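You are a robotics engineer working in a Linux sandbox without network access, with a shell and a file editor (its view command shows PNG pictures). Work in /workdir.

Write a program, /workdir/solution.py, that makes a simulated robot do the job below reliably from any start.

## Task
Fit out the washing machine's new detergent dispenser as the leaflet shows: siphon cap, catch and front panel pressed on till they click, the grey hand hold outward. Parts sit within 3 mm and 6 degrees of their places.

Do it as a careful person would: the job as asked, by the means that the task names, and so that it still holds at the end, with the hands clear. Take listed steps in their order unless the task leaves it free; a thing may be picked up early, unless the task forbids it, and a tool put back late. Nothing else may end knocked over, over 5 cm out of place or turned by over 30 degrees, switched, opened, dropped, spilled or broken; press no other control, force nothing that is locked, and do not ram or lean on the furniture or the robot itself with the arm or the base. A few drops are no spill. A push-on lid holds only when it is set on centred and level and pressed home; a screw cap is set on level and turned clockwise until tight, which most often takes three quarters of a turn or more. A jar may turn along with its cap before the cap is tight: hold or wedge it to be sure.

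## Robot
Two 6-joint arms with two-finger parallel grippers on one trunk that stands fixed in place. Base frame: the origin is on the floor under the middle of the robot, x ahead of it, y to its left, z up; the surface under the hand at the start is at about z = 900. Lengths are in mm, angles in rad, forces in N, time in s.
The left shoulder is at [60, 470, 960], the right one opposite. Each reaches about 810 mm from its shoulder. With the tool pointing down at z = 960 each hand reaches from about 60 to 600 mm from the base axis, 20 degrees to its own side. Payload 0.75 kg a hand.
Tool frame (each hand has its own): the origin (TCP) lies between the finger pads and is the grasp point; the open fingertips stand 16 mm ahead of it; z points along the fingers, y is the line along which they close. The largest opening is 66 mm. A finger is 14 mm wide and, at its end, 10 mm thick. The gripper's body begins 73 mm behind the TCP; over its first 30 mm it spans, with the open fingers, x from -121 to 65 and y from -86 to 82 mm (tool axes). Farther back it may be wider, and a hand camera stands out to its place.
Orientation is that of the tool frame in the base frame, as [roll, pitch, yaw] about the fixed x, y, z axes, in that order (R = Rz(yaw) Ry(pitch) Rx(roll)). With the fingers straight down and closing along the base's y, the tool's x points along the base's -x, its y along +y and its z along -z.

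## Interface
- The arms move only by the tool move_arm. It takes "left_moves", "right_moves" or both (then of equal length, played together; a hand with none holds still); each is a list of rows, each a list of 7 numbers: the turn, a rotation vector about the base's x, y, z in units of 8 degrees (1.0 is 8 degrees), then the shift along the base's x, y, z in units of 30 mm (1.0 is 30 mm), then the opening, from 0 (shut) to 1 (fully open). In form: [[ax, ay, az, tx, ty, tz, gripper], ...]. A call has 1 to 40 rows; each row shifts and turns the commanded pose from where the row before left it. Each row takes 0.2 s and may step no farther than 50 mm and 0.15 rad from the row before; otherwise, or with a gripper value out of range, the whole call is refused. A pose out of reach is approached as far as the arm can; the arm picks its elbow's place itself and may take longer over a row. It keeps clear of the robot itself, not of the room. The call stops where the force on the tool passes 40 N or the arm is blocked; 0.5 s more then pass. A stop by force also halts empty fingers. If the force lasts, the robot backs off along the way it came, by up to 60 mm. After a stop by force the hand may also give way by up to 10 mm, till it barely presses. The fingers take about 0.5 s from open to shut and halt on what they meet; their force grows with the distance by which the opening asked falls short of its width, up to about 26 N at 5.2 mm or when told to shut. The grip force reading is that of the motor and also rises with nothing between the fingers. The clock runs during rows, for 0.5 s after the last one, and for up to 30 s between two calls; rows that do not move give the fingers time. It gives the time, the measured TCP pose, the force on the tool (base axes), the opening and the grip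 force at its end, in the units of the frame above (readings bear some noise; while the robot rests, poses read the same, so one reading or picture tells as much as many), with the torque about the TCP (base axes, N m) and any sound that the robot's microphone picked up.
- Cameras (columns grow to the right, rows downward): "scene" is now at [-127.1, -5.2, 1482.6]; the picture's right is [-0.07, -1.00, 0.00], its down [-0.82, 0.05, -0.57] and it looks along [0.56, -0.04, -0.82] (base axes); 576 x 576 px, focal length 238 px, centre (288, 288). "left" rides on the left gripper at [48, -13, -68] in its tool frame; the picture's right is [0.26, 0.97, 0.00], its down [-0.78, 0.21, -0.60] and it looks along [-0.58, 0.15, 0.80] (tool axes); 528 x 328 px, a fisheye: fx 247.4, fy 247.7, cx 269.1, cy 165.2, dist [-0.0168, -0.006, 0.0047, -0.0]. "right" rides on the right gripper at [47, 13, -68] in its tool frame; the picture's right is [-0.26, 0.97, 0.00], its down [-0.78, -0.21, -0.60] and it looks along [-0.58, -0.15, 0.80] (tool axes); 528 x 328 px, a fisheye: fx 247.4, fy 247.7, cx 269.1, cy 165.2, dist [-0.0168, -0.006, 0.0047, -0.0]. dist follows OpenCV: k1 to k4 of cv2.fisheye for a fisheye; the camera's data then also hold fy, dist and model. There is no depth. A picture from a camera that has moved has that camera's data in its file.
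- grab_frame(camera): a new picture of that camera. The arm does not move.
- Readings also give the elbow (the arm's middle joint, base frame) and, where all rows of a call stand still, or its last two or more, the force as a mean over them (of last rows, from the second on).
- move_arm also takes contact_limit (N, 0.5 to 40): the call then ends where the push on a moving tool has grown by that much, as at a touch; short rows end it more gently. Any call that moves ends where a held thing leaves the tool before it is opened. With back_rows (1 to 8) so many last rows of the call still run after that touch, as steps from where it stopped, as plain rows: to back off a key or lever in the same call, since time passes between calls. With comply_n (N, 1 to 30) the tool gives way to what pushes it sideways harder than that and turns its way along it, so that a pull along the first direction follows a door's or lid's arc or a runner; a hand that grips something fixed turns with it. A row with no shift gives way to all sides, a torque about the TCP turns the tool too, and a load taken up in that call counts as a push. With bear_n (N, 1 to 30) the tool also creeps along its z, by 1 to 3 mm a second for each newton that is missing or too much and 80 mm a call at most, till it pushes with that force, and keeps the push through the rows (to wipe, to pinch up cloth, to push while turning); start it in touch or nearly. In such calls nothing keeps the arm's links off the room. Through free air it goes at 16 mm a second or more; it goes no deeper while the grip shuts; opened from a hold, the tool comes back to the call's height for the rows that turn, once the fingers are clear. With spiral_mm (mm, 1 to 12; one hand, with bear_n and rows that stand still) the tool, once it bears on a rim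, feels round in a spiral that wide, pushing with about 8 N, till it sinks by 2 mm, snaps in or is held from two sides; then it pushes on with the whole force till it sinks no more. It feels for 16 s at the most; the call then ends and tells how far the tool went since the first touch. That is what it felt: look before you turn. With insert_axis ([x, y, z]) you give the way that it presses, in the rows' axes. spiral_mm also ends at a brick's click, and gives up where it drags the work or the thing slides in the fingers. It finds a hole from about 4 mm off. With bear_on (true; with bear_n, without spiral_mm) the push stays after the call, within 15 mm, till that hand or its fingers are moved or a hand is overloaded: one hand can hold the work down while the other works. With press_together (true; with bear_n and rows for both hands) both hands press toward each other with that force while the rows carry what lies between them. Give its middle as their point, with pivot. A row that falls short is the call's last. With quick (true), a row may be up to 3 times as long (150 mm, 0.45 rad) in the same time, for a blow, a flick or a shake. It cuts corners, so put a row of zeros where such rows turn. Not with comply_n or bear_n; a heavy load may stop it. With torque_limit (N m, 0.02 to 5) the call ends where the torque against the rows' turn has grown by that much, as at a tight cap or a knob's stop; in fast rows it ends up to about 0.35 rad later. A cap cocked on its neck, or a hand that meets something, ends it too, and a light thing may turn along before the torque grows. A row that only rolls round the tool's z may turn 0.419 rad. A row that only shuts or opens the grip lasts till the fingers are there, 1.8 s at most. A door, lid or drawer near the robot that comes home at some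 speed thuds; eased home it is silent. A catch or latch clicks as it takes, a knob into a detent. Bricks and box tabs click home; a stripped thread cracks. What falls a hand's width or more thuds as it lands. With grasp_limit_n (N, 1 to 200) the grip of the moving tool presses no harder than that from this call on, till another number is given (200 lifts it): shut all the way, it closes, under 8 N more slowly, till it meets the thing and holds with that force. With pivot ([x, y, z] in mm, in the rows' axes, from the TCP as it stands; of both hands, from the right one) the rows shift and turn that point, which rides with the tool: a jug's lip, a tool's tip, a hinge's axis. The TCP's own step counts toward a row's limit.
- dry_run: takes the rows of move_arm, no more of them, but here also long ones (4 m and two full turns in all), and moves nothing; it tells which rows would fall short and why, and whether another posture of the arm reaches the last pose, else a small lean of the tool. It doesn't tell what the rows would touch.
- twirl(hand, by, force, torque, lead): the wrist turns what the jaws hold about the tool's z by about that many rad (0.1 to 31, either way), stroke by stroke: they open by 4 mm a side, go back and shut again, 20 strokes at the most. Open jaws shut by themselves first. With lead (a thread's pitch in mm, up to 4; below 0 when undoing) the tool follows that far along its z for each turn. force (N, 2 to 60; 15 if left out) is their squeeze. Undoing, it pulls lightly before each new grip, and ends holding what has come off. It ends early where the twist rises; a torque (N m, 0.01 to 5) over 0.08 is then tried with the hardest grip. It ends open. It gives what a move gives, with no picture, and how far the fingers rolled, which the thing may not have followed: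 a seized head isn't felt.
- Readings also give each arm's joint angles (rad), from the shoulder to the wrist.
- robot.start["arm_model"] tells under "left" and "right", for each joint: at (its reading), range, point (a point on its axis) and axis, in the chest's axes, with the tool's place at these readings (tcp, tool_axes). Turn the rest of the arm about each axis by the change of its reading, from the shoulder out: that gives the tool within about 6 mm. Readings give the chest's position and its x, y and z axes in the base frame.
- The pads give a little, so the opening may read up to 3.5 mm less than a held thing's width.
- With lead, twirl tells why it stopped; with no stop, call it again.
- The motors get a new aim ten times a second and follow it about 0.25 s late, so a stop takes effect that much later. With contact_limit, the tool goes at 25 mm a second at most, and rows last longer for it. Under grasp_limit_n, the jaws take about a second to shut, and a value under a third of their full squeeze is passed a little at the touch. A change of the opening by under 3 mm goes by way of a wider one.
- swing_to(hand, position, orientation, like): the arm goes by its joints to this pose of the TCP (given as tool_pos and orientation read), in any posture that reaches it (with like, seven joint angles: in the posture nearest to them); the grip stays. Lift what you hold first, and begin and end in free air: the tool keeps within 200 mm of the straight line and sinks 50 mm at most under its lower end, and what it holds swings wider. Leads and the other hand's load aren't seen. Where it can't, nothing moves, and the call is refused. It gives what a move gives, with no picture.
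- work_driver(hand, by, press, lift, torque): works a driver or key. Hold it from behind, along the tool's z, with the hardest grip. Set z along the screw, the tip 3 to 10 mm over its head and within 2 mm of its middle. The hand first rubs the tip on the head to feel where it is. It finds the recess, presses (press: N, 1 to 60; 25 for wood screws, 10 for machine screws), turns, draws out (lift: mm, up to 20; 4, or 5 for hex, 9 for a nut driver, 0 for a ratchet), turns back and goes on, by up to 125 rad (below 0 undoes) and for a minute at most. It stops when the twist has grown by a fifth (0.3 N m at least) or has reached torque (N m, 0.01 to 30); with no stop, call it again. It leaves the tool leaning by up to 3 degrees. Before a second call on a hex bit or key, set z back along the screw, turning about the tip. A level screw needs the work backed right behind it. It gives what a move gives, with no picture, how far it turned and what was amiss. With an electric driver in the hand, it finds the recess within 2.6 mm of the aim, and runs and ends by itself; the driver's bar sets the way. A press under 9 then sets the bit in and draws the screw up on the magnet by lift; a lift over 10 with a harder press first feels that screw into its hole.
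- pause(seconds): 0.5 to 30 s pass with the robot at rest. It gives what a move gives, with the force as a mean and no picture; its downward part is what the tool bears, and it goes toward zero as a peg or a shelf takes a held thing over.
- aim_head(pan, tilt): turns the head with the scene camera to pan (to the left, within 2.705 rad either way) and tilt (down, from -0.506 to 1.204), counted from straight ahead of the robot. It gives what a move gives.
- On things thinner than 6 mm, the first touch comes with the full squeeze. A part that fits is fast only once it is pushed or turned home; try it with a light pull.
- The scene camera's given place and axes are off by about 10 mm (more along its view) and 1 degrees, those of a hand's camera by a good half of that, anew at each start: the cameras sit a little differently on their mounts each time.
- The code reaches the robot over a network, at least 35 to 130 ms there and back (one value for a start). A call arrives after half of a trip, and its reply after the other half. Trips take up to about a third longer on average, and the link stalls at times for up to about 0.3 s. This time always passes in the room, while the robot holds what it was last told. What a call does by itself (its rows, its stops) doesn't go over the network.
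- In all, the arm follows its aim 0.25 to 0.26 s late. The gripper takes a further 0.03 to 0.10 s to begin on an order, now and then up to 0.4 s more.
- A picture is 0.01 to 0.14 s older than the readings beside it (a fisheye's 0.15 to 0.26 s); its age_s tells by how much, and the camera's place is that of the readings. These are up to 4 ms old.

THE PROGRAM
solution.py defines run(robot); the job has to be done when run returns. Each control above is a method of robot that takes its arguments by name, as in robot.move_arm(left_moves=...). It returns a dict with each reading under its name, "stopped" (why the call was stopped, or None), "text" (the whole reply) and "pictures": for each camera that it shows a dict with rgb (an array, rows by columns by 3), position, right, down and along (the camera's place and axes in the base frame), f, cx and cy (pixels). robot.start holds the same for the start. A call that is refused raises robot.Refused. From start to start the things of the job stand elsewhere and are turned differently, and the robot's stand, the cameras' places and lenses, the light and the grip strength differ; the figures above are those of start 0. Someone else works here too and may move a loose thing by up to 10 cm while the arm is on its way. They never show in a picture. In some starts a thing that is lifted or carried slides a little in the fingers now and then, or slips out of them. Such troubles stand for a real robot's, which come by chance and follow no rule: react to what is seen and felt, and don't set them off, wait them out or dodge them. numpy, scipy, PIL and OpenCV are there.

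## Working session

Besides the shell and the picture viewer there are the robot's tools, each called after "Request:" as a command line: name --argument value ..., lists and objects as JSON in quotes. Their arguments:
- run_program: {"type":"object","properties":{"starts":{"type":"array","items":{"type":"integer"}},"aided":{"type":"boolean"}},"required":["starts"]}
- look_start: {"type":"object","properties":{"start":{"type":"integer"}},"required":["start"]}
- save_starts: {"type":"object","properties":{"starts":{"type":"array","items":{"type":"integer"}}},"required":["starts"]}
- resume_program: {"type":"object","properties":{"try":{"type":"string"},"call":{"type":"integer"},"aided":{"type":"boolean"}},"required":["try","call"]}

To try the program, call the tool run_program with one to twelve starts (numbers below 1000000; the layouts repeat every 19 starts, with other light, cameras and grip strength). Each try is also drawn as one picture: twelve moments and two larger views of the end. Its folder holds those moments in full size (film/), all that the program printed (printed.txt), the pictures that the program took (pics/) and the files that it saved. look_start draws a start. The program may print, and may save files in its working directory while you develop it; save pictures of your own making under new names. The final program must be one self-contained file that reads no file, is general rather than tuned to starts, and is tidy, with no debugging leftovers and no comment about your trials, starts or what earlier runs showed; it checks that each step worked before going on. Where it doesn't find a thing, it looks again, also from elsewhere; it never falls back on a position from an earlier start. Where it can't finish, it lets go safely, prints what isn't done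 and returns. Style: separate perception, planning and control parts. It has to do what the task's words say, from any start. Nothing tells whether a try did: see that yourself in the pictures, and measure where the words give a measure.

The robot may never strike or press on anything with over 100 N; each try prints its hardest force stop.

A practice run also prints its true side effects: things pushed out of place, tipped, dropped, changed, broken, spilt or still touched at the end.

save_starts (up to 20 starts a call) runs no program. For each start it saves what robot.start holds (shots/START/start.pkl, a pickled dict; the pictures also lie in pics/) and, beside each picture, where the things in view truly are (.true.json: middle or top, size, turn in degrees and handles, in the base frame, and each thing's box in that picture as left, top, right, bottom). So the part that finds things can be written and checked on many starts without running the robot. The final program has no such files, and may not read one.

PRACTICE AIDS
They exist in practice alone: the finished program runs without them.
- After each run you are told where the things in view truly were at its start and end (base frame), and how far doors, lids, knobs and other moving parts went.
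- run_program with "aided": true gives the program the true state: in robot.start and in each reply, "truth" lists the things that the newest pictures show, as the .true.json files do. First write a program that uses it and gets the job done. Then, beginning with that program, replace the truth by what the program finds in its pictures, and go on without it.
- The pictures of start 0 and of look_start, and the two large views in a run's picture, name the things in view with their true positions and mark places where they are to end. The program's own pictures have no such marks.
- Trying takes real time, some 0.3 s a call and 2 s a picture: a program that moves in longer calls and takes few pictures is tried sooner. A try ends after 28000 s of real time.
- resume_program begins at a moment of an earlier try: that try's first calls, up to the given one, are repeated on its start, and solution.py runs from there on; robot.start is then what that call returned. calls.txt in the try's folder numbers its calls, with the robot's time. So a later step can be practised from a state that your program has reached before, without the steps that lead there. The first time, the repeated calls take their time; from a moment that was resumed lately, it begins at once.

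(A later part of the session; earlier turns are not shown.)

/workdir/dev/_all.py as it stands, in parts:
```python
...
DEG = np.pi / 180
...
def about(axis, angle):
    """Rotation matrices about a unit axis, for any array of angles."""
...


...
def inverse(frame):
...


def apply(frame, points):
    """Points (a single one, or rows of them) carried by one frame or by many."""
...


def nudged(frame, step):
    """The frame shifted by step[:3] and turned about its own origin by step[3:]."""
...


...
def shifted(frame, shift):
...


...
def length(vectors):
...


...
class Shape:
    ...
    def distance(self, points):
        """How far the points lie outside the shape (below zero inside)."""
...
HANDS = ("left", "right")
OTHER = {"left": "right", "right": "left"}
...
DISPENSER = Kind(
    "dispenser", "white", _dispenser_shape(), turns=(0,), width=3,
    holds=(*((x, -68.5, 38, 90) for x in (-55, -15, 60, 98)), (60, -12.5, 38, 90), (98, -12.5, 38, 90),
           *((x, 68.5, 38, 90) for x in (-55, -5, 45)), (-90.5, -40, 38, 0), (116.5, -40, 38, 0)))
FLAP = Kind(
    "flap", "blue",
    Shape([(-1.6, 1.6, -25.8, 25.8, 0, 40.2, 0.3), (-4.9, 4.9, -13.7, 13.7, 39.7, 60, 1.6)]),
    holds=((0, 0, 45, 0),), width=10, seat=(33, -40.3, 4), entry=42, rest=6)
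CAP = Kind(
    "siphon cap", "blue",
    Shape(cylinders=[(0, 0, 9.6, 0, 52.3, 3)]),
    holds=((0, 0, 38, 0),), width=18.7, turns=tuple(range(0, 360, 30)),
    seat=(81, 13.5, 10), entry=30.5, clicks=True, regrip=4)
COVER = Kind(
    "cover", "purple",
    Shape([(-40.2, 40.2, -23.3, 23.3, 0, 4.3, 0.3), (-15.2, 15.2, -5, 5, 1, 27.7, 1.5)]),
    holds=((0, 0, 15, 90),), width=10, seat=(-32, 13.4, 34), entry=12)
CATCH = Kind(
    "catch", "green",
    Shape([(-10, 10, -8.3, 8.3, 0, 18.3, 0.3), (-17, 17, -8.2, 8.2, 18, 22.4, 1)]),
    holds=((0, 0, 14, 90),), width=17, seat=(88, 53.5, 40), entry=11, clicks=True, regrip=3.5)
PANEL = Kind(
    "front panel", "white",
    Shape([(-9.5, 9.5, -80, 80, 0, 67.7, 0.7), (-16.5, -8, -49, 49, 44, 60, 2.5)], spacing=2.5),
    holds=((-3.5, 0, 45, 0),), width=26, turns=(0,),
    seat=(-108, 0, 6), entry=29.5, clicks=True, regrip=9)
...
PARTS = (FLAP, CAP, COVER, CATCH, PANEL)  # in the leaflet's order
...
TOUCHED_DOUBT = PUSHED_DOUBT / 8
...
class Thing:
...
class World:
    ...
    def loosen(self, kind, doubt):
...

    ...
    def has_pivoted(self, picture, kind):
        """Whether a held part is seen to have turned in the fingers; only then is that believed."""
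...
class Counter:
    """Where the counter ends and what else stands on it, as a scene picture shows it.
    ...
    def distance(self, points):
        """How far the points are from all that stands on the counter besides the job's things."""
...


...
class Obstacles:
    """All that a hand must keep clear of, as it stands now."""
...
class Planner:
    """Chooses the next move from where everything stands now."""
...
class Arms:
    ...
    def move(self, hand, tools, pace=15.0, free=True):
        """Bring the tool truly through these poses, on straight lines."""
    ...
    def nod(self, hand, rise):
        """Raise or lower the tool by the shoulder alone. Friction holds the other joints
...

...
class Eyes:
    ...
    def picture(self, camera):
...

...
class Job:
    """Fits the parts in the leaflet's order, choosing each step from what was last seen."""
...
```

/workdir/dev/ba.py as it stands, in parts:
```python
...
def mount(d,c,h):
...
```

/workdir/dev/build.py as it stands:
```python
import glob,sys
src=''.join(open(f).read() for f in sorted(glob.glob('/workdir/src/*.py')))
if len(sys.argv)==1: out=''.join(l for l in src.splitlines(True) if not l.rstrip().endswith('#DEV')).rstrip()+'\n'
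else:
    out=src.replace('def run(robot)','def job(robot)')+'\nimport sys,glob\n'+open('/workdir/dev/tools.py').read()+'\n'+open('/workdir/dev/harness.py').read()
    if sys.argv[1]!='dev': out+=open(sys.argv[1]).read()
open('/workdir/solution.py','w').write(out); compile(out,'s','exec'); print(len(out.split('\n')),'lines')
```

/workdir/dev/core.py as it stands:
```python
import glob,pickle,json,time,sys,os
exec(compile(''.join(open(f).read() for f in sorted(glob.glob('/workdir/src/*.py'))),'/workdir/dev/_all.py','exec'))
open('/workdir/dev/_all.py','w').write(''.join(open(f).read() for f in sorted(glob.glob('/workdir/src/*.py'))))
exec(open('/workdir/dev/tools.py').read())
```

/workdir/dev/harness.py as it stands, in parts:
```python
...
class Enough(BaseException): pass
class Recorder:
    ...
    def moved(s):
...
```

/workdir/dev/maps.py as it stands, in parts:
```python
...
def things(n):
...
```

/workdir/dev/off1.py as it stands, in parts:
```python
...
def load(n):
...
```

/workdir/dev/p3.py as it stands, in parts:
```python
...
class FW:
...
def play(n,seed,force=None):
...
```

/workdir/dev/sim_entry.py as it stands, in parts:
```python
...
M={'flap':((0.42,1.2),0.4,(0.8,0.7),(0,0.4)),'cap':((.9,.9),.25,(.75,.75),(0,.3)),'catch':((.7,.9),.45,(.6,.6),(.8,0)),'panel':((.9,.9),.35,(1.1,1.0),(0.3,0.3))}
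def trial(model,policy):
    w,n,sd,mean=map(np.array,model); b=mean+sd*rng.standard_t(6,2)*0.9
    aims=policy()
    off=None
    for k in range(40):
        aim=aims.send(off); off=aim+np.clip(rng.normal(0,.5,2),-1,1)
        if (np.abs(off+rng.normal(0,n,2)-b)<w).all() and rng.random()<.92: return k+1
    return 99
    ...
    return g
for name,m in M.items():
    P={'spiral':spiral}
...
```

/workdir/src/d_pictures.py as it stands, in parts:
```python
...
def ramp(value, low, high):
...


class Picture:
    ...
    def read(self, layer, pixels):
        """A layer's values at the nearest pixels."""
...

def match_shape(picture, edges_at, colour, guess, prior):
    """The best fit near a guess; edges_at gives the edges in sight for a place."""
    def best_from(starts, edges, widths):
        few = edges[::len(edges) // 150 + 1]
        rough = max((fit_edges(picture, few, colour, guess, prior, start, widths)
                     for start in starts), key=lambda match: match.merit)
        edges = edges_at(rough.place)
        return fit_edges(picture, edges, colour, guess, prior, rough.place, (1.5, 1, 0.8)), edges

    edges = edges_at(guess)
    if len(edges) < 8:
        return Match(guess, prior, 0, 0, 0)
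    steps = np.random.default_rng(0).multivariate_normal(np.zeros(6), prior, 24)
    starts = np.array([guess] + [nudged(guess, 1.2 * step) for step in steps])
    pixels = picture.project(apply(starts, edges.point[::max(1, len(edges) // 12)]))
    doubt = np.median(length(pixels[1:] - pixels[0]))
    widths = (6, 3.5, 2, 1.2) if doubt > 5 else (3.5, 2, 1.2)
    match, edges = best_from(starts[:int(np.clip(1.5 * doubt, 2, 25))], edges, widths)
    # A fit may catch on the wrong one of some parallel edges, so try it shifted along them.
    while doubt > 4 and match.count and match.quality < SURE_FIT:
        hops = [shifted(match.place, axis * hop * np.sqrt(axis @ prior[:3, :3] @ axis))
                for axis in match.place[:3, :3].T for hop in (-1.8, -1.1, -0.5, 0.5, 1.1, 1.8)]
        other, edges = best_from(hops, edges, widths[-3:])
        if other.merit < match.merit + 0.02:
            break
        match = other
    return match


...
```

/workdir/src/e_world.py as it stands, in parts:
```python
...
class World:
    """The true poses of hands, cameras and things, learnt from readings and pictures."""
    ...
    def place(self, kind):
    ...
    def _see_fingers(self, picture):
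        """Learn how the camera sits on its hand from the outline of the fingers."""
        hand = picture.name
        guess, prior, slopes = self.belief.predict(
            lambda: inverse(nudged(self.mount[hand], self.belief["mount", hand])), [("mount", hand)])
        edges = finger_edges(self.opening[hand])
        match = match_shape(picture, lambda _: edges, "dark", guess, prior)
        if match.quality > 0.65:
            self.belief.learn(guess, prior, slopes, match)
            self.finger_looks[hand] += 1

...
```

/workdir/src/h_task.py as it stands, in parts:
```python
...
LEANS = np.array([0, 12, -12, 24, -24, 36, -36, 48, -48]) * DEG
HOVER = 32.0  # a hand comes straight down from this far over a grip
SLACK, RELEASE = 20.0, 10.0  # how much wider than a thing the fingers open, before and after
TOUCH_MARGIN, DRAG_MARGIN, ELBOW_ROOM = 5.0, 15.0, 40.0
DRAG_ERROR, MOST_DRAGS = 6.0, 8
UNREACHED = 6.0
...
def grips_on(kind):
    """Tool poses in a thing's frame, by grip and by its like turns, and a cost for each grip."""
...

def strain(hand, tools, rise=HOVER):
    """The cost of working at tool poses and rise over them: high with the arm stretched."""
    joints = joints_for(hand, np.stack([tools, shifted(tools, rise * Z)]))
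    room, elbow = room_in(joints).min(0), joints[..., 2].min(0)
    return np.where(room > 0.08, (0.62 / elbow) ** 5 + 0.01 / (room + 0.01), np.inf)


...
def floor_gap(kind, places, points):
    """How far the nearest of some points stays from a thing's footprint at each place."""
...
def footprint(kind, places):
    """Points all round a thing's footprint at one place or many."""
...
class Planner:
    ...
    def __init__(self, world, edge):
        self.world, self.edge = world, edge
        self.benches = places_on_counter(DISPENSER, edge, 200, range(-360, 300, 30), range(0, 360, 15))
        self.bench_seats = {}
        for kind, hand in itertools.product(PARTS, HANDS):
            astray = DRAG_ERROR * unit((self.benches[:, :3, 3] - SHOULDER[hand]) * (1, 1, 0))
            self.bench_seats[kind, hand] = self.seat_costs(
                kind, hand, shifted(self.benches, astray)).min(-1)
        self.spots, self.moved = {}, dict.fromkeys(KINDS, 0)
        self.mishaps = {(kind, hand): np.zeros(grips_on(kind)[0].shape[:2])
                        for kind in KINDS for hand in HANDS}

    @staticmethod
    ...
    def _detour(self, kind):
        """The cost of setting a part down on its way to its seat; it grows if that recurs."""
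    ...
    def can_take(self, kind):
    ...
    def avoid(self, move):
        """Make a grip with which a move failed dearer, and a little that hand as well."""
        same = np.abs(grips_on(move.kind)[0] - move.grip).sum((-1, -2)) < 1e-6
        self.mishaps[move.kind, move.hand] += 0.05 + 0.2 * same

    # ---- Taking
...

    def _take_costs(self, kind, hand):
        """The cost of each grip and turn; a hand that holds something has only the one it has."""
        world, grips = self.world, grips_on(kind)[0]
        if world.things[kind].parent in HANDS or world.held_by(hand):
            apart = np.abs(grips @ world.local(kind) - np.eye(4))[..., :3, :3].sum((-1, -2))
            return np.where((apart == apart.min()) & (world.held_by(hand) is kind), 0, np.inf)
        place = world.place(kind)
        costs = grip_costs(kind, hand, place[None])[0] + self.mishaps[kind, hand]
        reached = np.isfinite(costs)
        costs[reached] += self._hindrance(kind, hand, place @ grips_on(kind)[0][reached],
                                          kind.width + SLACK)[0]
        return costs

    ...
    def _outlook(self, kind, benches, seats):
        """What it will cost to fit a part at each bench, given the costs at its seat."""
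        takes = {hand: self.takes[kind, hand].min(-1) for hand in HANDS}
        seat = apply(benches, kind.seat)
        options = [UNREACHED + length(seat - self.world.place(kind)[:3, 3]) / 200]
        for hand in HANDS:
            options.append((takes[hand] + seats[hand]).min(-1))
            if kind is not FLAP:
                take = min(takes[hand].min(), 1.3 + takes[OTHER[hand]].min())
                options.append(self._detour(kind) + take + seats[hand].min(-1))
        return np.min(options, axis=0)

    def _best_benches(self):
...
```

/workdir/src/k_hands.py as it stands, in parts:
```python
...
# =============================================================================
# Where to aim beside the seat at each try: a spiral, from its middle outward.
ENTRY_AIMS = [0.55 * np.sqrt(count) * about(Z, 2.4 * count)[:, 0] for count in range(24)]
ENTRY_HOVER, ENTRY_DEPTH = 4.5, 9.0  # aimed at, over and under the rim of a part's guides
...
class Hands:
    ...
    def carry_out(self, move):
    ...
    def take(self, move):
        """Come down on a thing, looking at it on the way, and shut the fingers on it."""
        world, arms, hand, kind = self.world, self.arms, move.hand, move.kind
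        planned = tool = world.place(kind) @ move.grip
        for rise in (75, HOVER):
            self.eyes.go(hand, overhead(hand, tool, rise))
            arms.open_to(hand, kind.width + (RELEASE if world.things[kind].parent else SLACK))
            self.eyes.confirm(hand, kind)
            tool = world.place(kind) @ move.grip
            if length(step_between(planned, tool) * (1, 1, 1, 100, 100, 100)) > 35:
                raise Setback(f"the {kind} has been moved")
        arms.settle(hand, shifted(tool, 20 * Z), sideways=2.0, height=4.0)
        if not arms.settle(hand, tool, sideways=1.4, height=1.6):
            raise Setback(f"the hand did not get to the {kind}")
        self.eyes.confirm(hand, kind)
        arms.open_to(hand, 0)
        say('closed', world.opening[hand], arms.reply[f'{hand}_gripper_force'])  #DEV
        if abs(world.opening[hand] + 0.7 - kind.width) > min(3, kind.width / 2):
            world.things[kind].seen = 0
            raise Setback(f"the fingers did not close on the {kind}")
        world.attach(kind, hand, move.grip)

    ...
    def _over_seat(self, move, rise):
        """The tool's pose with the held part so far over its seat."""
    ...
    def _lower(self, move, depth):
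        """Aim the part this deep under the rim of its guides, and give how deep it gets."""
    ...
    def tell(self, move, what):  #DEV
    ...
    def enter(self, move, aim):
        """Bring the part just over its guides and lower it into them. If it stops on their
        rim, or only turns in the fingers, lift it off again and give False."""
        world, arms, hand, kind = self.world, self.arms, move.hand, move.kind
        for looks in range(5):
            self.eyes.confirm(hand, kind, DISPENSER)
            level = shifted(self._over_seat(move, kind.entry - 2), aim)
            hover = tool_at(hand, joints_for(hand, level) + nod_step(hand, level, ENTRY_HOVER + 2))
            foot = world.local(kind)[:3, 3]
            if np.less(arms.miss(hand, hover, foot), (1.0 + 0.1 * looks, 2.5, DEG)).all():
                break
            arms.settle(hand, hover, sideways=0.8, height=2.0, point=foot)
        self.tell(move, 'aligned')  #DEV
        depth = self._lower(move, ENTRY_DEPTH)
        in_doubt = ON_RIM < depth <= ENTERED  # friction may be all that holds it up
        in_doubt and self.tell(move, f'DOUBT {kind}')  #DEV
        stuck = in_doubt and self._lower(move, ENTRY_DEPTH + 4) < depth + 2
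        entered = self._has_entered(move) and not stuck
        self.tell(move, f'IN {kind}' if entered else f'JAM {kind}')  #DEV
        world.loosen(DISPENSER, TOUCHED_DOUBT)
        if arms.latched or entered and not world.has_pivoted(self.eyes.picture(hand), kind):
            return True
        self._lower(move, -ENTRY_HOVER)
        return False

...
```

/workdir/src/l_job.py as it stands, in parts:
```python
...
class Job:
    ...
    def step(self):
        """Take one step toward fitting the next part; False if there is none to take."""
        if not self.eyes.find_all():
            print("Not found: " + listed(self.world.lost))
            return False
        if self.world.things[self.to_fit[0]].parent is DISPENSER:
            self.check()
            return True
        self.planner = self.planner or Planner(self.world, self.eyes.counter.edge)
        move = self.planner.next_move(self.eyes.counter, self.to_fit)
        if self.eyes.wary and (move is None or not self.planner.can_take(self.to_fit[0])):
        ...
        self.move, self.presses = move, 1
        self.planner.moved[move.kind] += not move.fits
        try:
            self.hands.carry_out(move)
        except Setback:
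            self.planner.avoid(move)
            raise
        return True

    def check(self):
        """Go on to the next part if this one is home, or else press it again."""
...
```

```bash
cd /workdir && python3 - <<'E'
import re
def sub(f,a,b):
    s=open(f).read(); assert s.count(a)==1,(f,a,s.count(a)); open(f,'w').write(s.replace(a,b))
# finger fit
sub('src/d_pictures.py','''def match_shape(picture, edges_at, colour, guess, prior):
    """The best fit near a guess; edges_at gives the edges in sight for a place."""''','''def match_shape(picture, edges_at, colour, guess, prior, effort=1):
    """The best fit near a guess; edges_at gives the edges in sight for a place."""''')
sub('src/d_pictures.py','multivariate_normal(np.zeros(6), prior, 24)','multivariate_normal(np.zeros(6), prior, 24 * effort)')
sub('src/d_pictures.py','starts[:int(np.clip(1.5 * doubt, 2, 25))]','starts[:effort * int(np.clip(1.5 * doubt, 2, 25))]')
sub('src/e_world.py','"dark", guess, prior)','"dark", guess, prior, effort=12)')
# planner
sub('src/h_task.py','''HOVER = 32.0  # a hand comes straight down from this far over a grip
''','''APPROACH, HOVER = 75.0, 32.0  # a hand looks from so far over a grip, and comes straight down
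''')
sub('src/k_hands.py','for rise in (75, HOVER):','for rise in (APPROACH, HOVER):')
sub('src/h_task.py','TOUCH_MARGIN, DRAG_MARGIN, ELBOW_ROOM = 5.0, 15.0, 40.0','TOUCH_MARGIN, DRAG_MARGIN, ELBOW_ROOM, HAND_ROOM = 5.0, 15.0, 40.0, 70.0')
sub('src/h_task.py','''def strain(hand, tools, rise=HOVER):''','''def blindness(kind, mount):
    """A cost for the grips and turns from over which the hand's camera sees little of a thing."""
    cameras = shifted(grips_on(kind)[0], APPROACH * Z) @ mount
    seen = apply(inverse(cameras), kind.shape.point[::20])
    unseen = (np.abs(seen[..., :2]) > seen[..., 2:] * (1.5, 0.7)).any(-1).mean(-1)
    return 2 * ramp(unseen, 0.62, 0.85)


def strain(hand, tools, rise=HOVER):''')
sub('src/h_task.py','''        self.mishaps = {(kind, hand): np.zeros(grips_on(kind)[0].shape[:2])
                        for kind in KINDS for hand in HANDS}
''','''        self.risks = {(kind, hand): blindness(kind, world.mount[hand])
                      for kind in KINDS for hand in HANDS}
''')
sub('src/h_task.py','''        """Make a grip with which a move failed dearer, and a little that hand as well."""
        same = np.abs(grips_on(move.kind)[0] - move.grip).sum((-1, -2)) < 1e-6
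        self.mishaps[move.kind, move.hand] += 0.05 + 0.2 * same
''','''        """Make a grip with which a move failed dearer, and that hand too, more so each time."""
        same = np.abs(grips_on(move.kind)[0] - move.grip).sum((-1, -2)) < 1e-6
        risks = self.risks[move.kind, move.hand]
        risks += 0.05 + 0.2 * same + risks.min()
''')
sub('src/h_task.py','''    def _take_costs(self, kind, hand):''','''    def _take_costs(self, kind, hand, without=()):''')
sub('src/h_task.py','self.mishaps[kind, hand]\n        reached','self.risks[kind, hand]\n        reached')
sub('src/h_task.py','''                                          kind.width + SLACK)[0]
        return costs''','''                                          kind.width + SLACK, without)[0]
        return costs''')
sub('src/h_task.py','''        takes = {hand: self.takes[kind, hand].min(-1) for hand in HANDS}
        seat = apply(benches, kind.seat)
        options = [UNREACHED + length(seat - self.world.place(kind)[:3, 3]) / 200]
        for hand in HANDS:
            options.append((takes[hand] + seats[hand]).min(-1))
            if kind is not FLAP:
                take = min(takes[hand].min(), 1.3 + takes[OTHER[hand]].min())
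                options.append(self._detour(kind) + take + seats[hand].min(-1))
        return np.min(options, axis=0)
''','''        place, hemmed_in = self.world.place(kind), 0
        takes = {hand: self.takes[kind, hand].min(-1) for hand in HANDS}
        if not self.can_take(kind):  # perhaps it can be taken once the dispenser is well away
            fixed = [other for other in KINDS if other not in self.parts]
            takes = {hand: self._take_costs(kind, hand, fixed).min(-1) for hand in HANDS}
            gaps = floor_gap(DISPENSER, benches, footprint(kind, place))
            hemmed_in = np.where(gaps < HAND_ROOM, np.inf, 0)
        options = []
        for hand in HANDS:
            options.append((takes[hand] + seats[hand]).min(-1))
            if kind is not FLAP:
                take = min(takes[hand].min(), 1.3 + takes[OTHER[hand]].min())
                options.append(self._detour(kind) + take + seats[hand].min(-1))
        return np.minimum(np.min(options, axis=0) + hemmed_in,
                          UNREACHED + length(apply(benches, kind.seat) - place[:3, 3]) / 200)
''')
sub('src/l_job.py','''        self.planner.moved[move.kind] += not move.fits
        try:
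            self.hands.carry_out(move)
        except Setback:
            self.planner.avoid(move)
            raise
        return True''','''        try:
            self.hands.carry_out(move)
        except Setback:
            self.planner.avoid(move)
            raise
        self.planner.moved[move.kind] += not move.fits
        return True''')
E
cat dev/p3.py; cat > dev/vis2.py <<'E'
exec(open('/workdir/dev/core.py').read())
S=pickle.load(open('/workdir/shots/0/start.pkl','rb')); W=World(S); o=np.argsort(LEANS)
for k in KINDS:
    b=blindness(k,W.mount['right']); print(k,b.shape,(b>0).mean())
    if k is DISPENSER: print(b[:,0].reshape(-1,9)[:,o].round(1))
    else: print(b[:,0].reshape(-1,9)[:,o].round(1))
E
python3 dev/vis2.py
```

```text
"""planner fuzz: p3.py layout:seed ... (seed 0 = nobody moves anything)"""
exec(open('/workdir/dev/core.py').read())
class FW:
    def __init__(s,places):
        s.things={k:Thing(None,places[k.name]) for k in KINDS}; p=places['flap']; s.things[STAND]=Thing(None,on_counter(*p[:2,3],yaw_of(p))); s.opening=dict.fromkeys(HANDS,40)
        s.q={h:parked(h,np.zeros(6)) for h in HANDS}
    def tool(s,h): return tool_at(h,s.q[h])
    def local(s,k): return s.things[k].anchor
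    def place(s,k): t=s.things[k]; return t.anchor if t.parent is None else (s.tool(t.parent) if t.parent in HANDS else s.place(t.parent))@t.anchor
    held_by=World.held_by
def lean(m): return round(np.degrees(np.arccos(-m.grip[2,2])))
def jit(p,rng,a,b): return nudged(p,np.r_[rng.normal(0,a,2),0,0,0,rng.normal(0,b*DEG)])
def shove(W,C,C2,k,rng):
    for _ in range(100):
        p=nudged(W.place(k),np.r_[about(Z,rng.uniform(0,7))[:,0]*rng.uniform(50,100),0,0,rng.normal(0,4*DEG)]); ring=footprint(k,p)
        if ring[:,0].min()<C.edge+5 or C2.distance(ring).min()<-4: continue
        if any(floor_gap(k,p,footprint(o,W.place(o)))<8 or floor_gap(o,W.place(o),ring)<8 for o,t in W.things.items() if o is not k and t.parent is None): continue
        W.things[k]=Thing(None,p); return f'*{k.name[:3]} to {p[0,3]:.0f},{p[1,3]:.0f}'
def way_to(W,C,hand,tool,rise):
    goal=overhead(hand,tool,rise); ob=Obstacles(W,C,hand); w=find_way(ob,W.q[hand],goal); W.q[hand]=goal
    if w is None: return 'NOWAY'
    c=min(ob.clearance(joint_line(a,b)).min() for a,b in zip(w,w[1:])); return f'tight{c:.0f}' if c<5 else ''
PL={}
def play(n,seed,force=None):
    rng=np.random.default_rng([n,seed]); cv,cv2_,places=pickle.load(open(f'/workdir/dev/counters/{n}.pkl','rb')); C=Counter.__new__(Counter); vars(C).update(cv); C2=Counter.__new__(Counter); vars(C2).update(cv2_)
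    W=FW({k:jit(p,rng,2,1) for k,p in places.items()}); P=Planner(W,C.edge); parts=list(PARTS); out=[]; when=rng.integers(0,7) if seed else -1
    for step in range(22):
        if not parts: break
        t=time.time(); m=P.next_move(C,parts); t=time.time()-t
        if C.margin and (m is None or not P.can_take(parts[0])): vars(C).update(cv2_); out.append('BOLD'); continue
        if m is None: out.append('NONE'); break
        if force and force(W,step,m): continue
        if step==when:
            loose=[k for k in KINDS if W.things[k].parent is None and k is not FLAP]; k=m.kind if m.kind in loose and rng.random()<.7 else loose[rng.integers(len(loose))]
            out.append(str(shove(W,C,C2,k,rng))); continue
        P.moved[m.kind]+=not m.fits; h=m.hand; o=OTHER[h]; notes=''
        if length(W.q[o]-parked(o,W.q[o]))>.15: notes+=way_to(W,C,o,tool_at(o,parked(o,W.q[o])),0)
        tool=W.place(m.kind)@m.grip; q0=joints_for(h,tool)[2]
        notes+=way_to(W,C,h,tool,75); W.opening[h]=m.kind.width+SLACK; notes+=way_to(W,C,h,tool,HOVER)
        goal=W.place(DISPENSER)@m.goal if m.fits else m.goal
        if m.kind is not DISPENSER and 'NOWAY' not in notes:
            keep=W.things[m.kind]; W.things[m.kind]=Thing(h,inverse(m.grip)); W.opening[h]=m.kind.width
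            notes+=way_to(W,C,h,shifted(goal,m.fits*m.kind.entry*Z)@m.grip,35); W.things[m.kind]=keep
        if 'NOWAY' in notes: P.avoid(m); out.append(f'{m.kind.name[:3]} NOWAY'); W.q[h]=parked(h,W.q[h]); continue
        W.things[m.kind]=Thing(DISPENSER,m.goal) if m.fits else Thing(None,jit(m.goal,rng,4,1.5)); tool=W.place(m.kind)@m.grip; q1=joints_for(h,tool)[2]
        W.q[h]=overhead(h,tool,HOVER); W.opening[h]=m.kind.width+RELEASE
        if m.fits: parts.remove(m.kind); W.things[DISPENSER]=Thing(None,jit(W.place(DISPENSER),rng,2,.7))
        out.append(f"{h[0].upper()}{'' if m.fits else '>'}{m.kind.name[:3]}{lean(m)}"+(f' q{min(q0,q1):.2f}' if min(q0,q1)<.66 else '')+(f' {t:.0f}s' if t>8 else '')+(' '+notes if notes else ''))
    print(f'{n}:{seed}','FAIL' if parts else 'ok',len(out),' '.join(out),flush=True); return W,C,P,parts
if sys.argv[1:]:
    for a in sys.argv[1:]: play(*map(int,a.split(':')))
dispenser (198, 1) 0.17676767676767677
[[0.  0.  0.  0.  0.  0.  0.  0.  0. ]
 [0.6 0.  0.  0.  0.  0.  0.  0.  0. ]
 [0.  0.  0.  0.  0.  0.  0.  0.  0. ]
 [0.  0.  0.  0.  0.  0.  0.  0.  0. ]
 [2.  1.7 1.  0.5 0.  0.  0.  0.  0. ]
 [0.  0.  0.  0.  0.  0.  0.  0.  0. ]
 [2.  2.  2.  1.5 1.  0.6 0.  0.  0. ]
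 [0.  0.  0.  0.  0.  0.  0.  0.  0. ]
 [1.7 1.  0.4 0.  0.  0.  0.  0.  0. ]
 [0.  0.  0.  0.  0.  0.  0.  0.  0. ]
 [2.  2.  1.6 1.2 0.6 0.2 0.  0.  0. ]
 [0.  0.  0.  0.  0.  0.  0.  0.  0. ]
 [0.  0.  0.  0.  0.  0.  0.  0.  0. ]
 [2.  1.5 0.8 0.2 0.  0.  0.  0.  0. ]
 [0.  0.  0.  0.  0.  0.  0.  0.  0. ]
 [0.8 0.  0.  0.  0.  0.  0.  0.  0. ]
 [0.2 0.  0.  0.  0.  0.  0.  0.  0. ]
 [0.  0.  0.  0.  0.  0.  0.  0.  0. ]
 [2.  2.  1.9 1.  0.1 0.  0.  0.  0. ]
 [0.  0.  0.  0.  0.  0.  0.  0.  0. ]
 [1.5 0.3 0.  0.  0.  0.  0.  0.  0. ]
 [0.6 0.  0.  0.  0.  0.  0.  0.  0. ]]
front panel (18, 1) 0.05555555555555555
[[0.  0.  0.  0.  0.  0.  0.  0.  0. ]
 [0.8 0.  0.  0.  0.  0.  0.  0.  0. ]]
cover (9, 2) 0.1111111111111111
[[1.4 0.  0.  0.  0.  0.  0.  0.  0. ]]
catch (9, 2) 0.16666666666666666
[[0.9 0.  0.  0.  0.  0.  0.  0.  0. ]]
siphon cap (9, 12) 0.1111111111111111
[[1.1 0.  0.  0.  0.  0.  0.  0.  0. ]]
flap (9, 2) 0.16666666666666666
[[2. 0. 0. 0. 0. 0. 0. 0. 0.]]
```

```bash
cd /workdir && python3 - <<'E'
s=open('dev/sim_entry.py').read().split('for name,m in M.items()')[0].replace('range(40)','range(48)')
exec(s)
def sp(c,p,n,ys):
    def g():
        k=0
        while True:
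            j=k%n; yield c*j**p*np.array([np.cos(2.4*k),ys*np.sin(2.4*k)]); k+=1
    return g
for name,m in M.items():
    for c,p,n in ((.55,.5,24),(.42,.5,24),(.35,.5,48),(.55,.35,48),(.65,.3,48),(.5,.4,48)):
      for ys in ((1,.6) if name=='flap' else (1,)):
        t=np.array([trial(m,sp(c,p,n,ys)) for _ in range(3000)]); print(name,c,p,n,ys,'mean',np.minimum(t,48).mean().round(2),'>10',(t>10).mean().round(3),'>24',(t>24).mean().round(3),'>48',(t>48).mean().round(3))
E
```

```text
flap 0.55 0.5 24 1 mean 8.72 >10 0.243 >24 0.13 >48 0.027
flap 0.55 0.5 24 0.6 mean 8.09 >10 0.235 >24 0.086 >48 0.024
flap 0.42 0.5 24 1 mean 7.6 >10 0.21 >24 0.075 >48 0.019
flap 0.42 0.5 24 0.6 mean 7.59 >10 0.204 >24 0.066 >48 0.026
flap 0.35 0.5 48 1 mean 7.62 >10 0.208 >24 0.075 >48 0.022
flap 0.35 0.5 48 0.6 mean 7.69 >10 0.204 >24 0.078 >48 0.027
flap 0.55 0.35 48 1 mean 7.73 >10 0.204 >24 0.073 >48 0.027
flap 0.55 0.35 48 0.6 mean 7.51 >10 0.2 >24 0.067 >48 0.027
flap 0.65 0.3 48 1 mean 7.72 >10 0.214 >24 0.069 >48 0.021
flap 0.65 0.3 48 0.6 mean 7.85 >10 0.211 >24 0.075 >48 0.029
flap 0.5 0.4 48 1 mean 7.43 >10 0.198 >24 0.067 >48 0.025
flap 0.5 0.4 48 0.6 mean 8.01 >10 0.218 >24 0.078 >48 0.024
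cap 0.55 0.5 24 1 mean 4.12 >10 0.078 >24 0.026 >48 0.006
cap 0.42 0.5 24 1 mean 4.35 >10 0.086 >24 0.021 >48 0.01
cap 0.35 0.5 48 1 mean 4.63 >10 0.112 >24 0.028 >48 0.008
cap 0.55 0.35 48 1 mean 4.53 >10 0.096 >24 0.027 >48 0.009
cap 0.65 0.3 48 1 mean 4.39 >10 0.086 >24 0.027 >48 0.009
cap 0.5 0.4 48 1 mean 4.27 >10 0.09 >24 0.023 >48 0.003
catch 0.55 0.5 24 1 mean 6.69 >10 0.18 >24 0.07 >48 0.006
catch 0.42 0.5 24 1 mean 6.46 >10 0.173 >24 0.047 >48 0.012
catch 0.35 0.5 48 1 mean 5.84 >10 0.154 >24 0.031 >48 0.005
catch 0.55 0.35 48 1 mean 6.36 >10 0.172 >24 0.038 >48 0.006
catch 0.65 0.3 48 1 mean 6.32 >10 0.167 >24 0.034 >48 0.008
catch 0.5 0.4 48 1 mean 6.25 >10 0.167 >24 0.037 >48 0.009
panel 0.55 0.5 24 1 mean 7.81 >10 0.212 >24 0.075 >48 0.034
panel 0.42 0.5 24 1 mean 8.14 >10 0.218 >24 0.078 >48 0.045
panel 0.35 0.5 48 1 mean 8.81 >10 0.248 >24 0.106 >48 0.038
panel 0.55 0.35 48 1 mean 8.71 >10 0.229 >24 0.101 >48 0.046
panel 0.65 0.3 48 1 mean 8.48 >10 0.224 >24 0.096 >48 0.044
panel 0.5 0.4 48 1 mean 8.6 >10 0.235 >24 0.098 >48 0.041
```

```bash
cd /workdir && sed -i 's/m=match_shape(p,lambda _:e,.dark.,guess,prior)/m=match_shape(p,lambda _:e,"dark",guess,prior,effort=12)/' dev/fing.py && (time python3 dev/fing.py) 2>&1 | awk '/<<</||NR<4||/real/' | cut -c1-160
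```

```text
0 l q 0.87 s 2 | best 0.87 s 2 hits 24 second 0.78 [ 0.98  0.05 -3.69 -0.15 -0.51  0.47] diff 0.0  1.7 1.4
0 r q 0.91 s 1 | best 0.91 s 1 hits 24 second 0.74 [-0.76 -0.76  2.61 -0.13  0.47  0.1 ] diff 0.0  1.7 1.4
1 l q 0.92 s 5 | best 0.92 s 5 hits 16 second 0.66 [-0.85 -4.45 -9.96  0.84 -0.19 -0.33] diff 0.0  2.4 1.5
real	4m28.566s
```

```bash
cd /workdir && python3 - <<'E'
def sub(f,a,b):
    s=open(f).read(); assert s.count(a)==1,(f,a,s.count(a)); open(f,'w').write(s.replace(a,b))
sub('src/k_hands.py','''# Where to aim beside the seat at each try: a spiral, from its middle outward.
ENTRY_AIMS = [0.55 * np.sqrt(count) * about(Z, 2.4 * count)[:, 0] for count in range(24)]''',
'''# Where to aim beside the seat at each try, in the dispenser's axes: a spiral from its middle.
ENTRY_AIMS = [np.sqrt(count) * about(Z, 2.4 * count)[:, 0] * (0.46, 0.37, 0) for count in range(32)]''')
sub('src/k_hands.py','level = shifted(self._over_seat(move, kind.entry - 2), aim)','level = self._over_seat(replace(move, goal=shifted(move.goal, aim)), kind.entry - 2)')
sub('src/k_hands.py','''        world.loosen(DISPENSER, TOUCHED_DOUBT)
        if arms.latched or entered and not world.has_pivoted(self.eyes.picture(hand), kind):
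            return True
        self._lower(move, -ENTRY_HOVER)
''','''        if entered and kind is FLAP:  # if a corner is on a wall, this turns it enough to be seen
            arms.nod(hand, -6)
            self.tell(move, 'deeper')  #DEV
        world.loosen(DISPENSER, TOUCHED_DOUBT)
        if arms.latched or entered and not world.has_pivoted(self.eyes.picture(hand), kind):
            return True
        self._lower(move, -ENTRY_HOVER - 8 * entered)
''')
sub('dev/p3.py',"s.q={h:parked","s.mount=MOUNT; s.q={h:parked")
sub('dev/p3.py',"class FW:","MOUNT=World(pickle.load(open('/workdir/shots/0/start.pkl','rb'))).mount\nclass FW:")
E
cat > /tmp/lim.py <<'E'

LIMIT=215
ENTRY_AIMS[:0]=[np.array(a,float) for a in ((0,2.4,0),(0,-2.4,0),(-.6,2.0,0),(.5,-2,0),(.5,2,0),(-.6,-2,0))]
_step=Job.step
def step(self):
    if FLAP not in self.to_fit: raise Enough()
    return _step(self)
Job.step=step
LIMIT=330
E
python3 dev/build.py /tmp/lim.py; cat > dev/p4.py <<'E'
import sys; args=sys.argv[1:]; sys.argv=sys.argv[:1]
exec(open('/workdir/dev/p3.py').read())
def forcer(n,seed):
    rng=np.random.default_rng([n,seed,5]); done=[]; k=(CAP,COVER,CATCH,PANEL)[seed%4]
    cv,cv2_,places=pickle.load(open(f'/workdir/dev/counters/{n}.pkl','rb')); C2=Counter.__new__(Counter); vars(C2).update(cv2_)
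    def f(W,step,m):
        if done or m.kind is not k or not m.fits: return False
        done.append(1); best=[]
        for _ in range(600):
            p=nudged(W.place(k),np.r_[about(Z,rng.uniform(0,7))[:,0]*rng.uniform(30,130),0,0,rng.normal(0,4*DEG)]); ring=footprint(k,p)
            if ring[:,0].min()<C2.edge+5 or C2.distance(ring).min()<-4: continue
            if any(floor_gap(k,p,footprint(o,W.place(o)))<8 or floor_gap(o,W.place(o),ring)<8 for o,t in W.things.items() if o is not k and t.parent is None): continue
            best.append((floor_gap(DISPENSER,W.place(DISPENSER),ring),p))
        if not best: return False
        g,p=min(best,key=lambda b:b[0]); W.things[k]=Thing(None,p); print('  shoved',k,'gap',round(g)); return True
    return f
for a in args:
    n,s=map(int,a.split(':')); play(n,0,forcer(n,s))
E
(timeout 200 python3 dev/p4.py 6:1 0:1 3:2 8:0 11:3 > /tmp/a.txt 2>&1 &  timeout 200 python3 dev/p4.py 6:2 1:0 5:1 13:2 15:1 > /tmp/b.txt 2>&1; wait; cat /tmp/a.txt /tmp/b.txt)
```

```text
2366 lines
Traceback (most recent call last):
  File "/workdir/dev/p4.py", line 18, in <module>
    n,s=map(int,a.split(':')); play(n,0,forcer(n,s))
                                        ~~~~~~^^^^^
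  File "/workdir/dev/p4.py", line 5, in forcer
    cv,cv2_,places=pickle.load(open(f'/workdir/dev/counters/{n}.pkl','rb')); C2=Counter.__new__(Counter); vars(C2).update(cv2_)
                               ~~~~^^^^^^^^^^^^^^^^^^^^^^^^^^^^^^^^^^^^^^^
FileNotFoundError: [Errno 2] No such file or directory: '/workdir/dev/counters/6.pkl'
Traceback (most recent call last):
  File "/workdir/dev/p4.py", line 18, in <module>
    n,s=map(int,a.split(':')); play(n,0,forcer(n,s))
                                        ~~~~~~^^^^^
  File "/workdir/dev/p4.py", line 5, in forcer
    cv,cv2_,places=pickle.load(open(f'/workdir/dev/counters/{n}.pkl','rb')); C2=Counter.__new__(Counter); vars(C2).update(cv2_)
                               ~~~~^^^^^^^^^^^^^^^^^^^^^^^^^^^^^^^^^^^^^^^
FileNotFoundError: [Errno 2] No such file or directory: '/workdir/dev/counters/6.pkl'
```

```bash
cd /workdir && ls dev/counters | tr '\n' ' '; set -- $(ls dev/counters | sed 's/.pkl//' | sort -n); (timeout 150 python3 dev/p4.py $1:1 $2:1 $3:2 $4:0 $5:3 > /tmp/a.txt 2>&1 &  timeout 150 python3 dev/p4.py $6:1 $7:0 $8:1 $9:2 ${10}:1 > /tmp/b.txt 2>&1; wait; cat /tmp/a.txt /tmp/b.txt)
```

```text
0.pkl 1.pkl 10.pkl 11.pkl 13.pkl 14.pkl 17.pkl 18.pkl 2.pkl 3.pkl 4.pkl 5.pkl 7.pkl 8.pkl 9.pkl   shoved cover gap 9
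0:0 ok 7 R>fro0 L>dis24 Rfla24 Rsip12 Rcov12 Rcat0 Rfro36
  shoved cover gap 24
1:0 ok 8 R>cov0 R>fro0 L>dis24 Rfla0 Rsip0 Rcov12 Rcat12 Rfro24
  shoved catch gap 8
2:0 ok 8 R>cov24 R>fro0 L>dis12 Rfla24 Rsip12 Rcov12 Rcat12 Rfro0
  shoved siphon cap gap 9
3:0 ok 8 R>sip0 L>fro24 L>dis12 Rfla12 Rsip12 Rcov24 Rcat12 Lfro12
  shoved front panel gap 117
4:0 ok 8 R>cov12 R>fro0 R>dis36 Rfla0 Rsip0 Rcov12 Rcat0 Rfro12
  shoved cover gap 10
5:0 ok 9 R>sip0 R>cat12 R>fro48 L>dis36 Rfla24 Rsip12 Rcov24 Rcat24 Rfro48
  shoved siphon cap gap 23
7:0 ok 7 R>cov12 L>dis12 Rfla36 Rsip24 tight-0tight3 Rcov12 Rcat24 Rfro0
  shoved cover gap 8
8:0 ok 13 R>cat0 R>sip12 R>cat0 R>cat0 R>cov0 L>fro24 R>fro24 L>dis24 Rfla12 Rsip12 Rcov24 Rcat12 Rfro36
  shoved catch gap 8
9:0 ok 8 R>cov24 R>fro0 R>dis24 Rfla12 Rsip12 Rcov12 Rcat24 Rfro24
  shoved cover gap 9
10:0 ok 10 R>sip12 R>cov36 R>cat0 R>fro24 L>dis24 Rfla36 Rsip24 Rcov12 Rcat24 Rfro0
```

```bash
cd /workdir && python3 - <<'E'
s=open('dev/p4.py').read()
s=s.replace("""        g,p=min(best,key=lambda b:b[0]); W.things[k]=Thing(None,p); print('  shoved',k,'gap',round(g)); return True""",
"""        P=Planner.__new__(Planner); P.world=W; P.parts=[x for x in PARTS if W.things[x].parent is None]; P.risks={(k,h):0 for h in HANDS}; keep=W.things[k]
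        for g,p in [b for b in best if b[0]<55][:60]:
            W.things[k]=Thing(None,p); P.obstacles={h:Obstacles(W,C2,h,other_arm=False) for h in HANDS}
            if min(P._take_costs(k,h).min() for h in HANDS)==np.inf: print('  hemmed',k,'gap',round(g),p[:2,3]); return True
        W.things[k]=keep; print('  not hemmed',k); return False""").replace('rng.uniform(30,130)','rng.uniform(30,200)')
open('dev/p4.py','w').write(s)
E
(timeout 170 python3 dev/p4.py 0:1 1:1 2:2 3:0 4:2 11:1 13:2 > /tmp/a.txt 2>&1 &  timeout 170 python3 dev/p4.py 5:1 7:2 8:1 9:2 10:1 14:1 17:2 > /tmp/b.txt 2>&1; wait; cat /tmp/a.txt /tmp/b.txt)
```

```text
  not hemmed cover
0:0 ok 7 R>fro0 L>dis24 Rfla24 Rsip12 Rcov24 Rcat0 Rfro36
  not hemmed cover
1:0 ok 8 R>cov0 R>fro0 L>dis24 Rfla0 Rsip0 Rcov12 Rcat12 Rfro24
  not hemmed catch
2:0 ok 8 R>cov24 R>fro0 L>dis12 Rfla24 Rsip12 Rcov12 Rcat12 Rfro0
  not hemmed siphon cap
3:0 ok 8 R>sip0 L>fro24 L>dis12 Rfla12 Rsip12 Rcov24 Rcat12 Lfro12
  hemmed catch gap 11 [ 461.34 -249.56]
4:0 FAIL 21 R>cov12 R>fro0 R>dis36 Rfla0 Rsip0 Rcov12 BOLD BOLD BOLD BOLD BOLD BOLD BOLD BOLD BOLD BOLD BOLD BOLD BOLD BOLD BOLD
  not hemmed cover
11:0 ok 7 R>cov0 L>dis36 Rfla36 Rsip12 Rcov24 Rcat0 Rfro36
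  hemmed catch gap 12 [ 415.62 -201.09]
13:0 FAIL 21 R>cov24 L>fro36 L>dis24 Rfla36 Rsip36 Rcov24 BOLD BOLD BOLD BOLD BOLD BOLD BOLD BOLD BOLD BOLD BOLD BOLD BOLD BOLD BOLD
  not hemmed cover
5:0 ok 9 R>sip0 R>cat12 R>fro48 L>dis36 Rfla24 Rsip12 Rcov24 Rcat24 Rfro48
  not hemmed catch
7:0 ok 7 R>cov12 L>dis12 Rfla36 Rsip24 Rcov12 Rcat24 Rfro0
  not hemmed cover
8:0 ok 13 R>cat0 R>sip12 R>cat0 R>cat0 R>cov0 L>fro24 R>fro24 L>dis24 Rfla12 Rsip12 Rcov24 Rcat12 Rfro36
  hemmed catch gap 17 [ 506.51 -260.38]
9:0 FAIL 21 R>cov24 R>fro0 R>dis24 Rfla12 Rsip12 Rcov12 BOLD BOLD BOLD BOLD BOLD BOLD BOLD BOLD BOLD BOLD BOLD BOLD BOLD BOLD BOLD
  not hemmed cover
10:0 ok 10 R>sip12 R>cov36 R>cat0 R>fro24 L>dis24 Rfla36 Rsip24 Rcov36 Rcat24 Rfro0
  not hemmed cover
14:0 ok 7 R>cov12 L>dis24 Rfla48 Rsip36 Rcov24 Rcat36 Rfro12
  hemmed catch gap 16 [ 458.91 -231.78]
17:0 FAIL 21 R>fro0 R>dis36 Rfla12 Rsip12 Rcov0 BOLD BOLD BOLD BOLD BOLD BOLD BOLD BOLD BOLD BOLD BOLD BOLD BOLD BOLD BOLD BOLD
```

```bash
cd /workdir && sed -i "s/if C.margin and (m is None/if 'BOLD' not in out[-3:] and (m is None/" dev/p3.py && (timeout 170 python3 dev/p4.py 4:2 13:2 > /tmp/a.txt 2>&1 &  timeout 170 python3 dev/p4.py 9:2 17:2 > /tmp/b.txt 2>&1; wait; cat /tmp/a.txt /tmp/b.txt)
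```

```text
  hemmed catch gap 11 [ 461.34 -249.56]
4:0 ok 11 R>cov12 R>fro0 R>dis36 Rfla0 Rsip0 Rcov12 BOLD R>dis12 R>dis12 Rcat12 Rfro24
  hemmed catch gap 12 [ 415.62 -201.09]
13:0 ok 11 R>cov24 L>fro36 L>dis24 Rfla36 Rsip36 Rcov24 BOLD L>dis24 R>cat24 Lcat24 Lfro24
  hemmed catch gap 17 [ 506.51 -260.38]
9:0 ok 10 R>cov24 R>fro0 R>dis24 Rfla12 Rsip12 Rcov12 BOLD R>dis12 Rcat0 Rfro36
  hemmed catch gap 16 [ 458.91 -231.78]
17:0 ok 9 R>fro0 R>dis36 Rfla12 Rsip12 Rcov0 BOLD R>dis24 Rcat36 Rfro0
```

Request:
run_program --starts '[79,63]' --aided true

```text
start 79: the program ran to its end; ended at 229 s after 162 calls; force stops 0; side effects: none; picture: runs/040_start79/film.png
truly, at the start (base frame, mm): white detergent dispenser middle [461.0, 250.0, 925.0], turned -100.0 degrees; blue liquid flap middle [399.0, -390.0, 936.0], turned -118.0 degrees; purple softener cover middle [422.0, -278.0, 914.0], turned 83.0 degrees; blue siphon cap middle [325.0, -92.0, 926.0], turned -84.0 degrees; green release catch middle [380.0, -202.0, 911.0], turned -105.0 degrees; dispenser front panel middle [407.0, 0.0, 934.0], turned -116.0 degrees; floor spray bottle head middle [639.0, 217.0, 1036.0], turned -78.0 degrees; flap stand middle [398.0, -390.0, 911.0], turned -118.0 degrees; oven mode dial middle [249.0, -310.0, 798.0], turned to 0.0 degrees (shut 0.0, open 270.0); floor spray bottle trigger middle [632.0, 247.0, 1114.0], turned to -0.0 degrees (shut 0.0, open 20.0); floor spray bottle middle [640.0, 210.0, 1003.0], turned -78.0 degrees; top drawer middle [506.0, 85.0, 772.0], slid to 0.0 (shut 0.0, open 475.0)
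truly, at the end (base frame, mm): white detergent dispenser middle [390.0, -28.0, 925.0], turned -105.0 degrees; blue liquid flap middle [343.0, -50.0, 934.0], turned -105.0 degrees; purple softener cover middle [422.0, -278.0, 914.0], turned 83.0 degrees; blue siphon cap middle [311.0, -209.0, 926.0], turned -95.0 degrees; green release catch middle [380.0, -202.0, 911.0], turned -105.0 degrees; dispenser front panel middle [313.0, 268.0, 934.0], turned -179.0 degrees; top drawer middle [506.0, 85.0, 772.0], slid to 0.0 (shut 0.0, open 475.0); leaflet middle [422.0, 612.0, 1033.0], turned -92.0 degrees; oven mode dial middle [249.0, -310.0, 798.0], turned to 0.0 degrees (shut 0.0, open 270.0); flap stand middle [398.0, -391.0, 911.0], turned -119.0 degrees; microfibre cloth middle [700.0, -80.0, 906.0]; floor spray bottle middle [640.0, 210.0, 1003.0], turned -78.0 degrees; sponge middle [630.0, -320.0, 916.0]; second drawer middle [506.0, 85.0, 630.0], slid to 0.0 (shut 0.0, open 475.0); floor spray bottle head middle [639.0, 217.0, 1036.0], turned -78.0 degrees; floor spray bottle trigger middle [632.0, 247.0, 1114.0], turned to -0.0 degrees (shut 0.0, open 20.0)
truly, parts that move: oven mode dial turns from 0 (shut) to 270 (open) degrees: 0 at the start, 0 to 0 on the way, 0 at the end; floor spray bottle trigger turns from 0 (shut) to 20 (open) degrees: -0 at the start, -0 to -0 on the way, -0 at the end; top drawer slides from 0 (shut) to 475 (open) mm: 0 at the start, 0 to 0 on the way, 0 at the end; oven temperature dial turns from 0 (shut) to 260 (open) degrees: 0 at the start, 0 to 0 on the way, 0 at the end; second drawer slides from 0 (shut) to 475 (open) mm: 0 at the start, 0 to 0 on the way, 0 at the end
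The right hand moves the siphon cap.
The left hand moves the front panel.
The left hand moves the dispenser.
The right hand fits the flap.
cpu 33

start 63: the program ran to its end; ended at 192 s after 112 calls; force stops 0; side effects: none; picture: runs/040_start63/film.png
truly, at the start (base frame, mm): white detergent dispenser middle [450.0, 274.0, 925.0], turned -2.0 degrees; blue liquid flap middle [420.0, -332.0, 936.0], turned -106.0 degrees; purple softener cover middle [474.0, -198.0, 914.0], turned 85.0 degrees; blue siphon cap middle [431.0, -120.0, 926.0], turned -80.0 degrees; green release catch middle [361.0, -255.0, 911.0], turned -67.0 degrees; dispenser front panel middle [385.0, 56.0, 934.0], turned 125.0 degrees; flap stand middle [420.0, -333.0, 911.0], turned -106.0 degrees; oven mode dial middle [249.0, -260.0, 798.0], turned to 0.0 degrees (shut 0.0, open 270.0); floor spray bottle head middle [639.0, 267.0, 1036.0], turned -78.0 degrees; floor spray bottle trigger middle [632.0, 297.0, 1114.0], turned to -0.0 degrees (shut 0.0, open 20.0); floor spray bottle middle [640.0, 260.0, 1003.0], turned -78.0 degrees; top drawer middle [506.0, 135.0, 772.0], slid to 0.0 (shut 0.0, open 475.0); sponge middle [630.0, -270.0, 916.0]
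truly, at the end (base frame, mm): white detergent dispenser middle [359.0, -55.0, 925.0], turned 90.0 degrees; blue liquid flap middle [400.0, -23.0, 934.0], turned -91.0 degrees; purple softener cover middle [474.0, -198.0, 914.0], turned 85.0 degrees; blue siphon cap middle [308.0, -301.0, 926.0], turned 176.0 degrees; green release catch middle [361.0, -255.0, 911.0], turned -67.0 degrees; dispenser front panel middle [356.0, -422.0, 934.0], turned 30.0 degrees; top drawer middle [506.0, 135.0, 772.0], slid to 0.0 (shut 0.0, open 475.0); flap stand middle [420.0, -332.0, 911.0], turned -105.0 degrees; microfibre cloth middle [700.0, -30.0, 906.0]; leaflet middle [425.0, 623.0, 1033.0], turned -89.0 degrees; oven mode dial middle [249.0, -260.0, 798.0], turned to 0.0 degrees (shut 0.0, open 270.0); sponge middle [630.0, -270.0, 916.0]; floor spray bottle middle [640.0, 260.0, 1003.0], turned -78.0 degrees; second drawer middle [506.0, 135.0, 630.0], slid to 0.0 (shut 0.0, open 475.0); floor spray bottle head middle [639.0, 267.0, 1036.0], turned -78.0 degrees; floor spray bottle trigger middle [632.0, 297.0, 1114.0], turned to -0.0 degrees (shut 0.0, open 20.0)
truly, parts that move: oven mode dial turns from 0 (shut) to 270 (open) degrees: 0 at the start, 0 to 0 on the way, 0 at the end; floor spray bottle trigger turns from 0 (shut) to 20 (open) degrees: -0 at the start, -0 to -0 on the way, -0 at the end; top drawer slides from 0 (shut) to 475 (open) mm: 0 at the start, 0 to 0 on the way, 0 at the end; oven temperature dial turns from 0 (shut) to 260 (open) degrees: 0 at the start, 0 to 0 on the way, 0 at the end; second drawer slides from 0 (shut) to 475 (open) mm: 0 at the start, 0 to 0 on the way, 0 at the end; oven door turns from 0 (shut) to 88 (open) degrees: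 -0 at the start, -0 to -0 on the way, -0 at the end
The right hand moves the siphon cap.
The right hand moves the front panel.
The left hand moves the dispenser.
The right hand fits the flap.
cpu 31
```

```bash
cd /workdir; for n in 79 63; do sed -n '/MOVE flap/,$p' runs/040_start$n/log.txt | grep -E "aligned|JAM|IN |DOUBT|deeper|down|push|SEATED|pivot|SETB" | cut -c1-110; echo; done
```

```text
[120 t=186] aligned [0.5 2.2 47.7 0.2 0.7 0. ] F [-7.8 -15.7 -4.7] 9.0
[121 t=188] JAM flap [-0.6 2.5 42.8 0.2 0.3 -0. ] F [-2.7 -2. 9. ] 9.0
[151 t=215] aligned [-0. -2.1 45.7 0.2 0.6 -0. ] F [4.3 5.7 5.1] 9.0
[152 t=216] DOUBT flap [-0.1 -2.4 38.3 0.1 -0.1 0.1] F [-3. -3.1 2.6] 9.0
[153 t=217] IN flap [0. -2.3 31.2 -0.2 -0.8 0.2] F [-8.4 -12.8 -2.5] 9.0
[154 t=218] deeper [-1. -2.1 30.1 -0.1 -0.6 0.1] F [0.1 2. 7.1] 9.0
[155 t=218] pivot flap True 0.73 [-1.8 -0.3 1.8 -0.1 -1.1 -0.4]
[156 t=221] down [-1.8 -1.1 1.9 0.1 0.2 0.2] F [5.9 12.9 13.9] 9.0
[157 t=222] push 7 [-1.8 -0.9 1.6 -0.2 0.5 -0.1] F [4.2 7.5 17.1] 9.0
[158 t=223] push 11 [-1.6 -0.9 1.5 -0.5 0.7 -0.2] F [6.1 8.5 24.7] 9.0
[162 t=229] SEATED flap True False [0. 0.8 -0.6 0.8 0.1 -0.3] F [0.7 1.5 -8.9] 19.6

[104 t=182] aligned [0.2 2.8 47.3 -0.3 -0.7 -0.1] F [2.1 3.1 5.8] 9.1
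[105 t=183] IN flap [-0.9 2.3 33.7 0.3 0.7 -0.1] F [-7.5 -13.9 -2.6] 9.1
[106 t=184] deeper [-1.8 2.6 26.6 0.8 1.5 -0. ] F [-12.7 -21.7 -6. ] 9.1
[107 t=184] pivot flap True 0.75 [0. 0. 0.1 -0. 0.1 -0.1]
[108 t=187] down [0.1 1.5 -0.3 0. -0.1 -0.2] F [12. 23.4 2.7] 9.1
[112 t=192] SEATED flap True False [0. -0.4 0.4 -0.4 -0.1 -0. ] F [-1.8 -0.9 -8.7] 20.2
```

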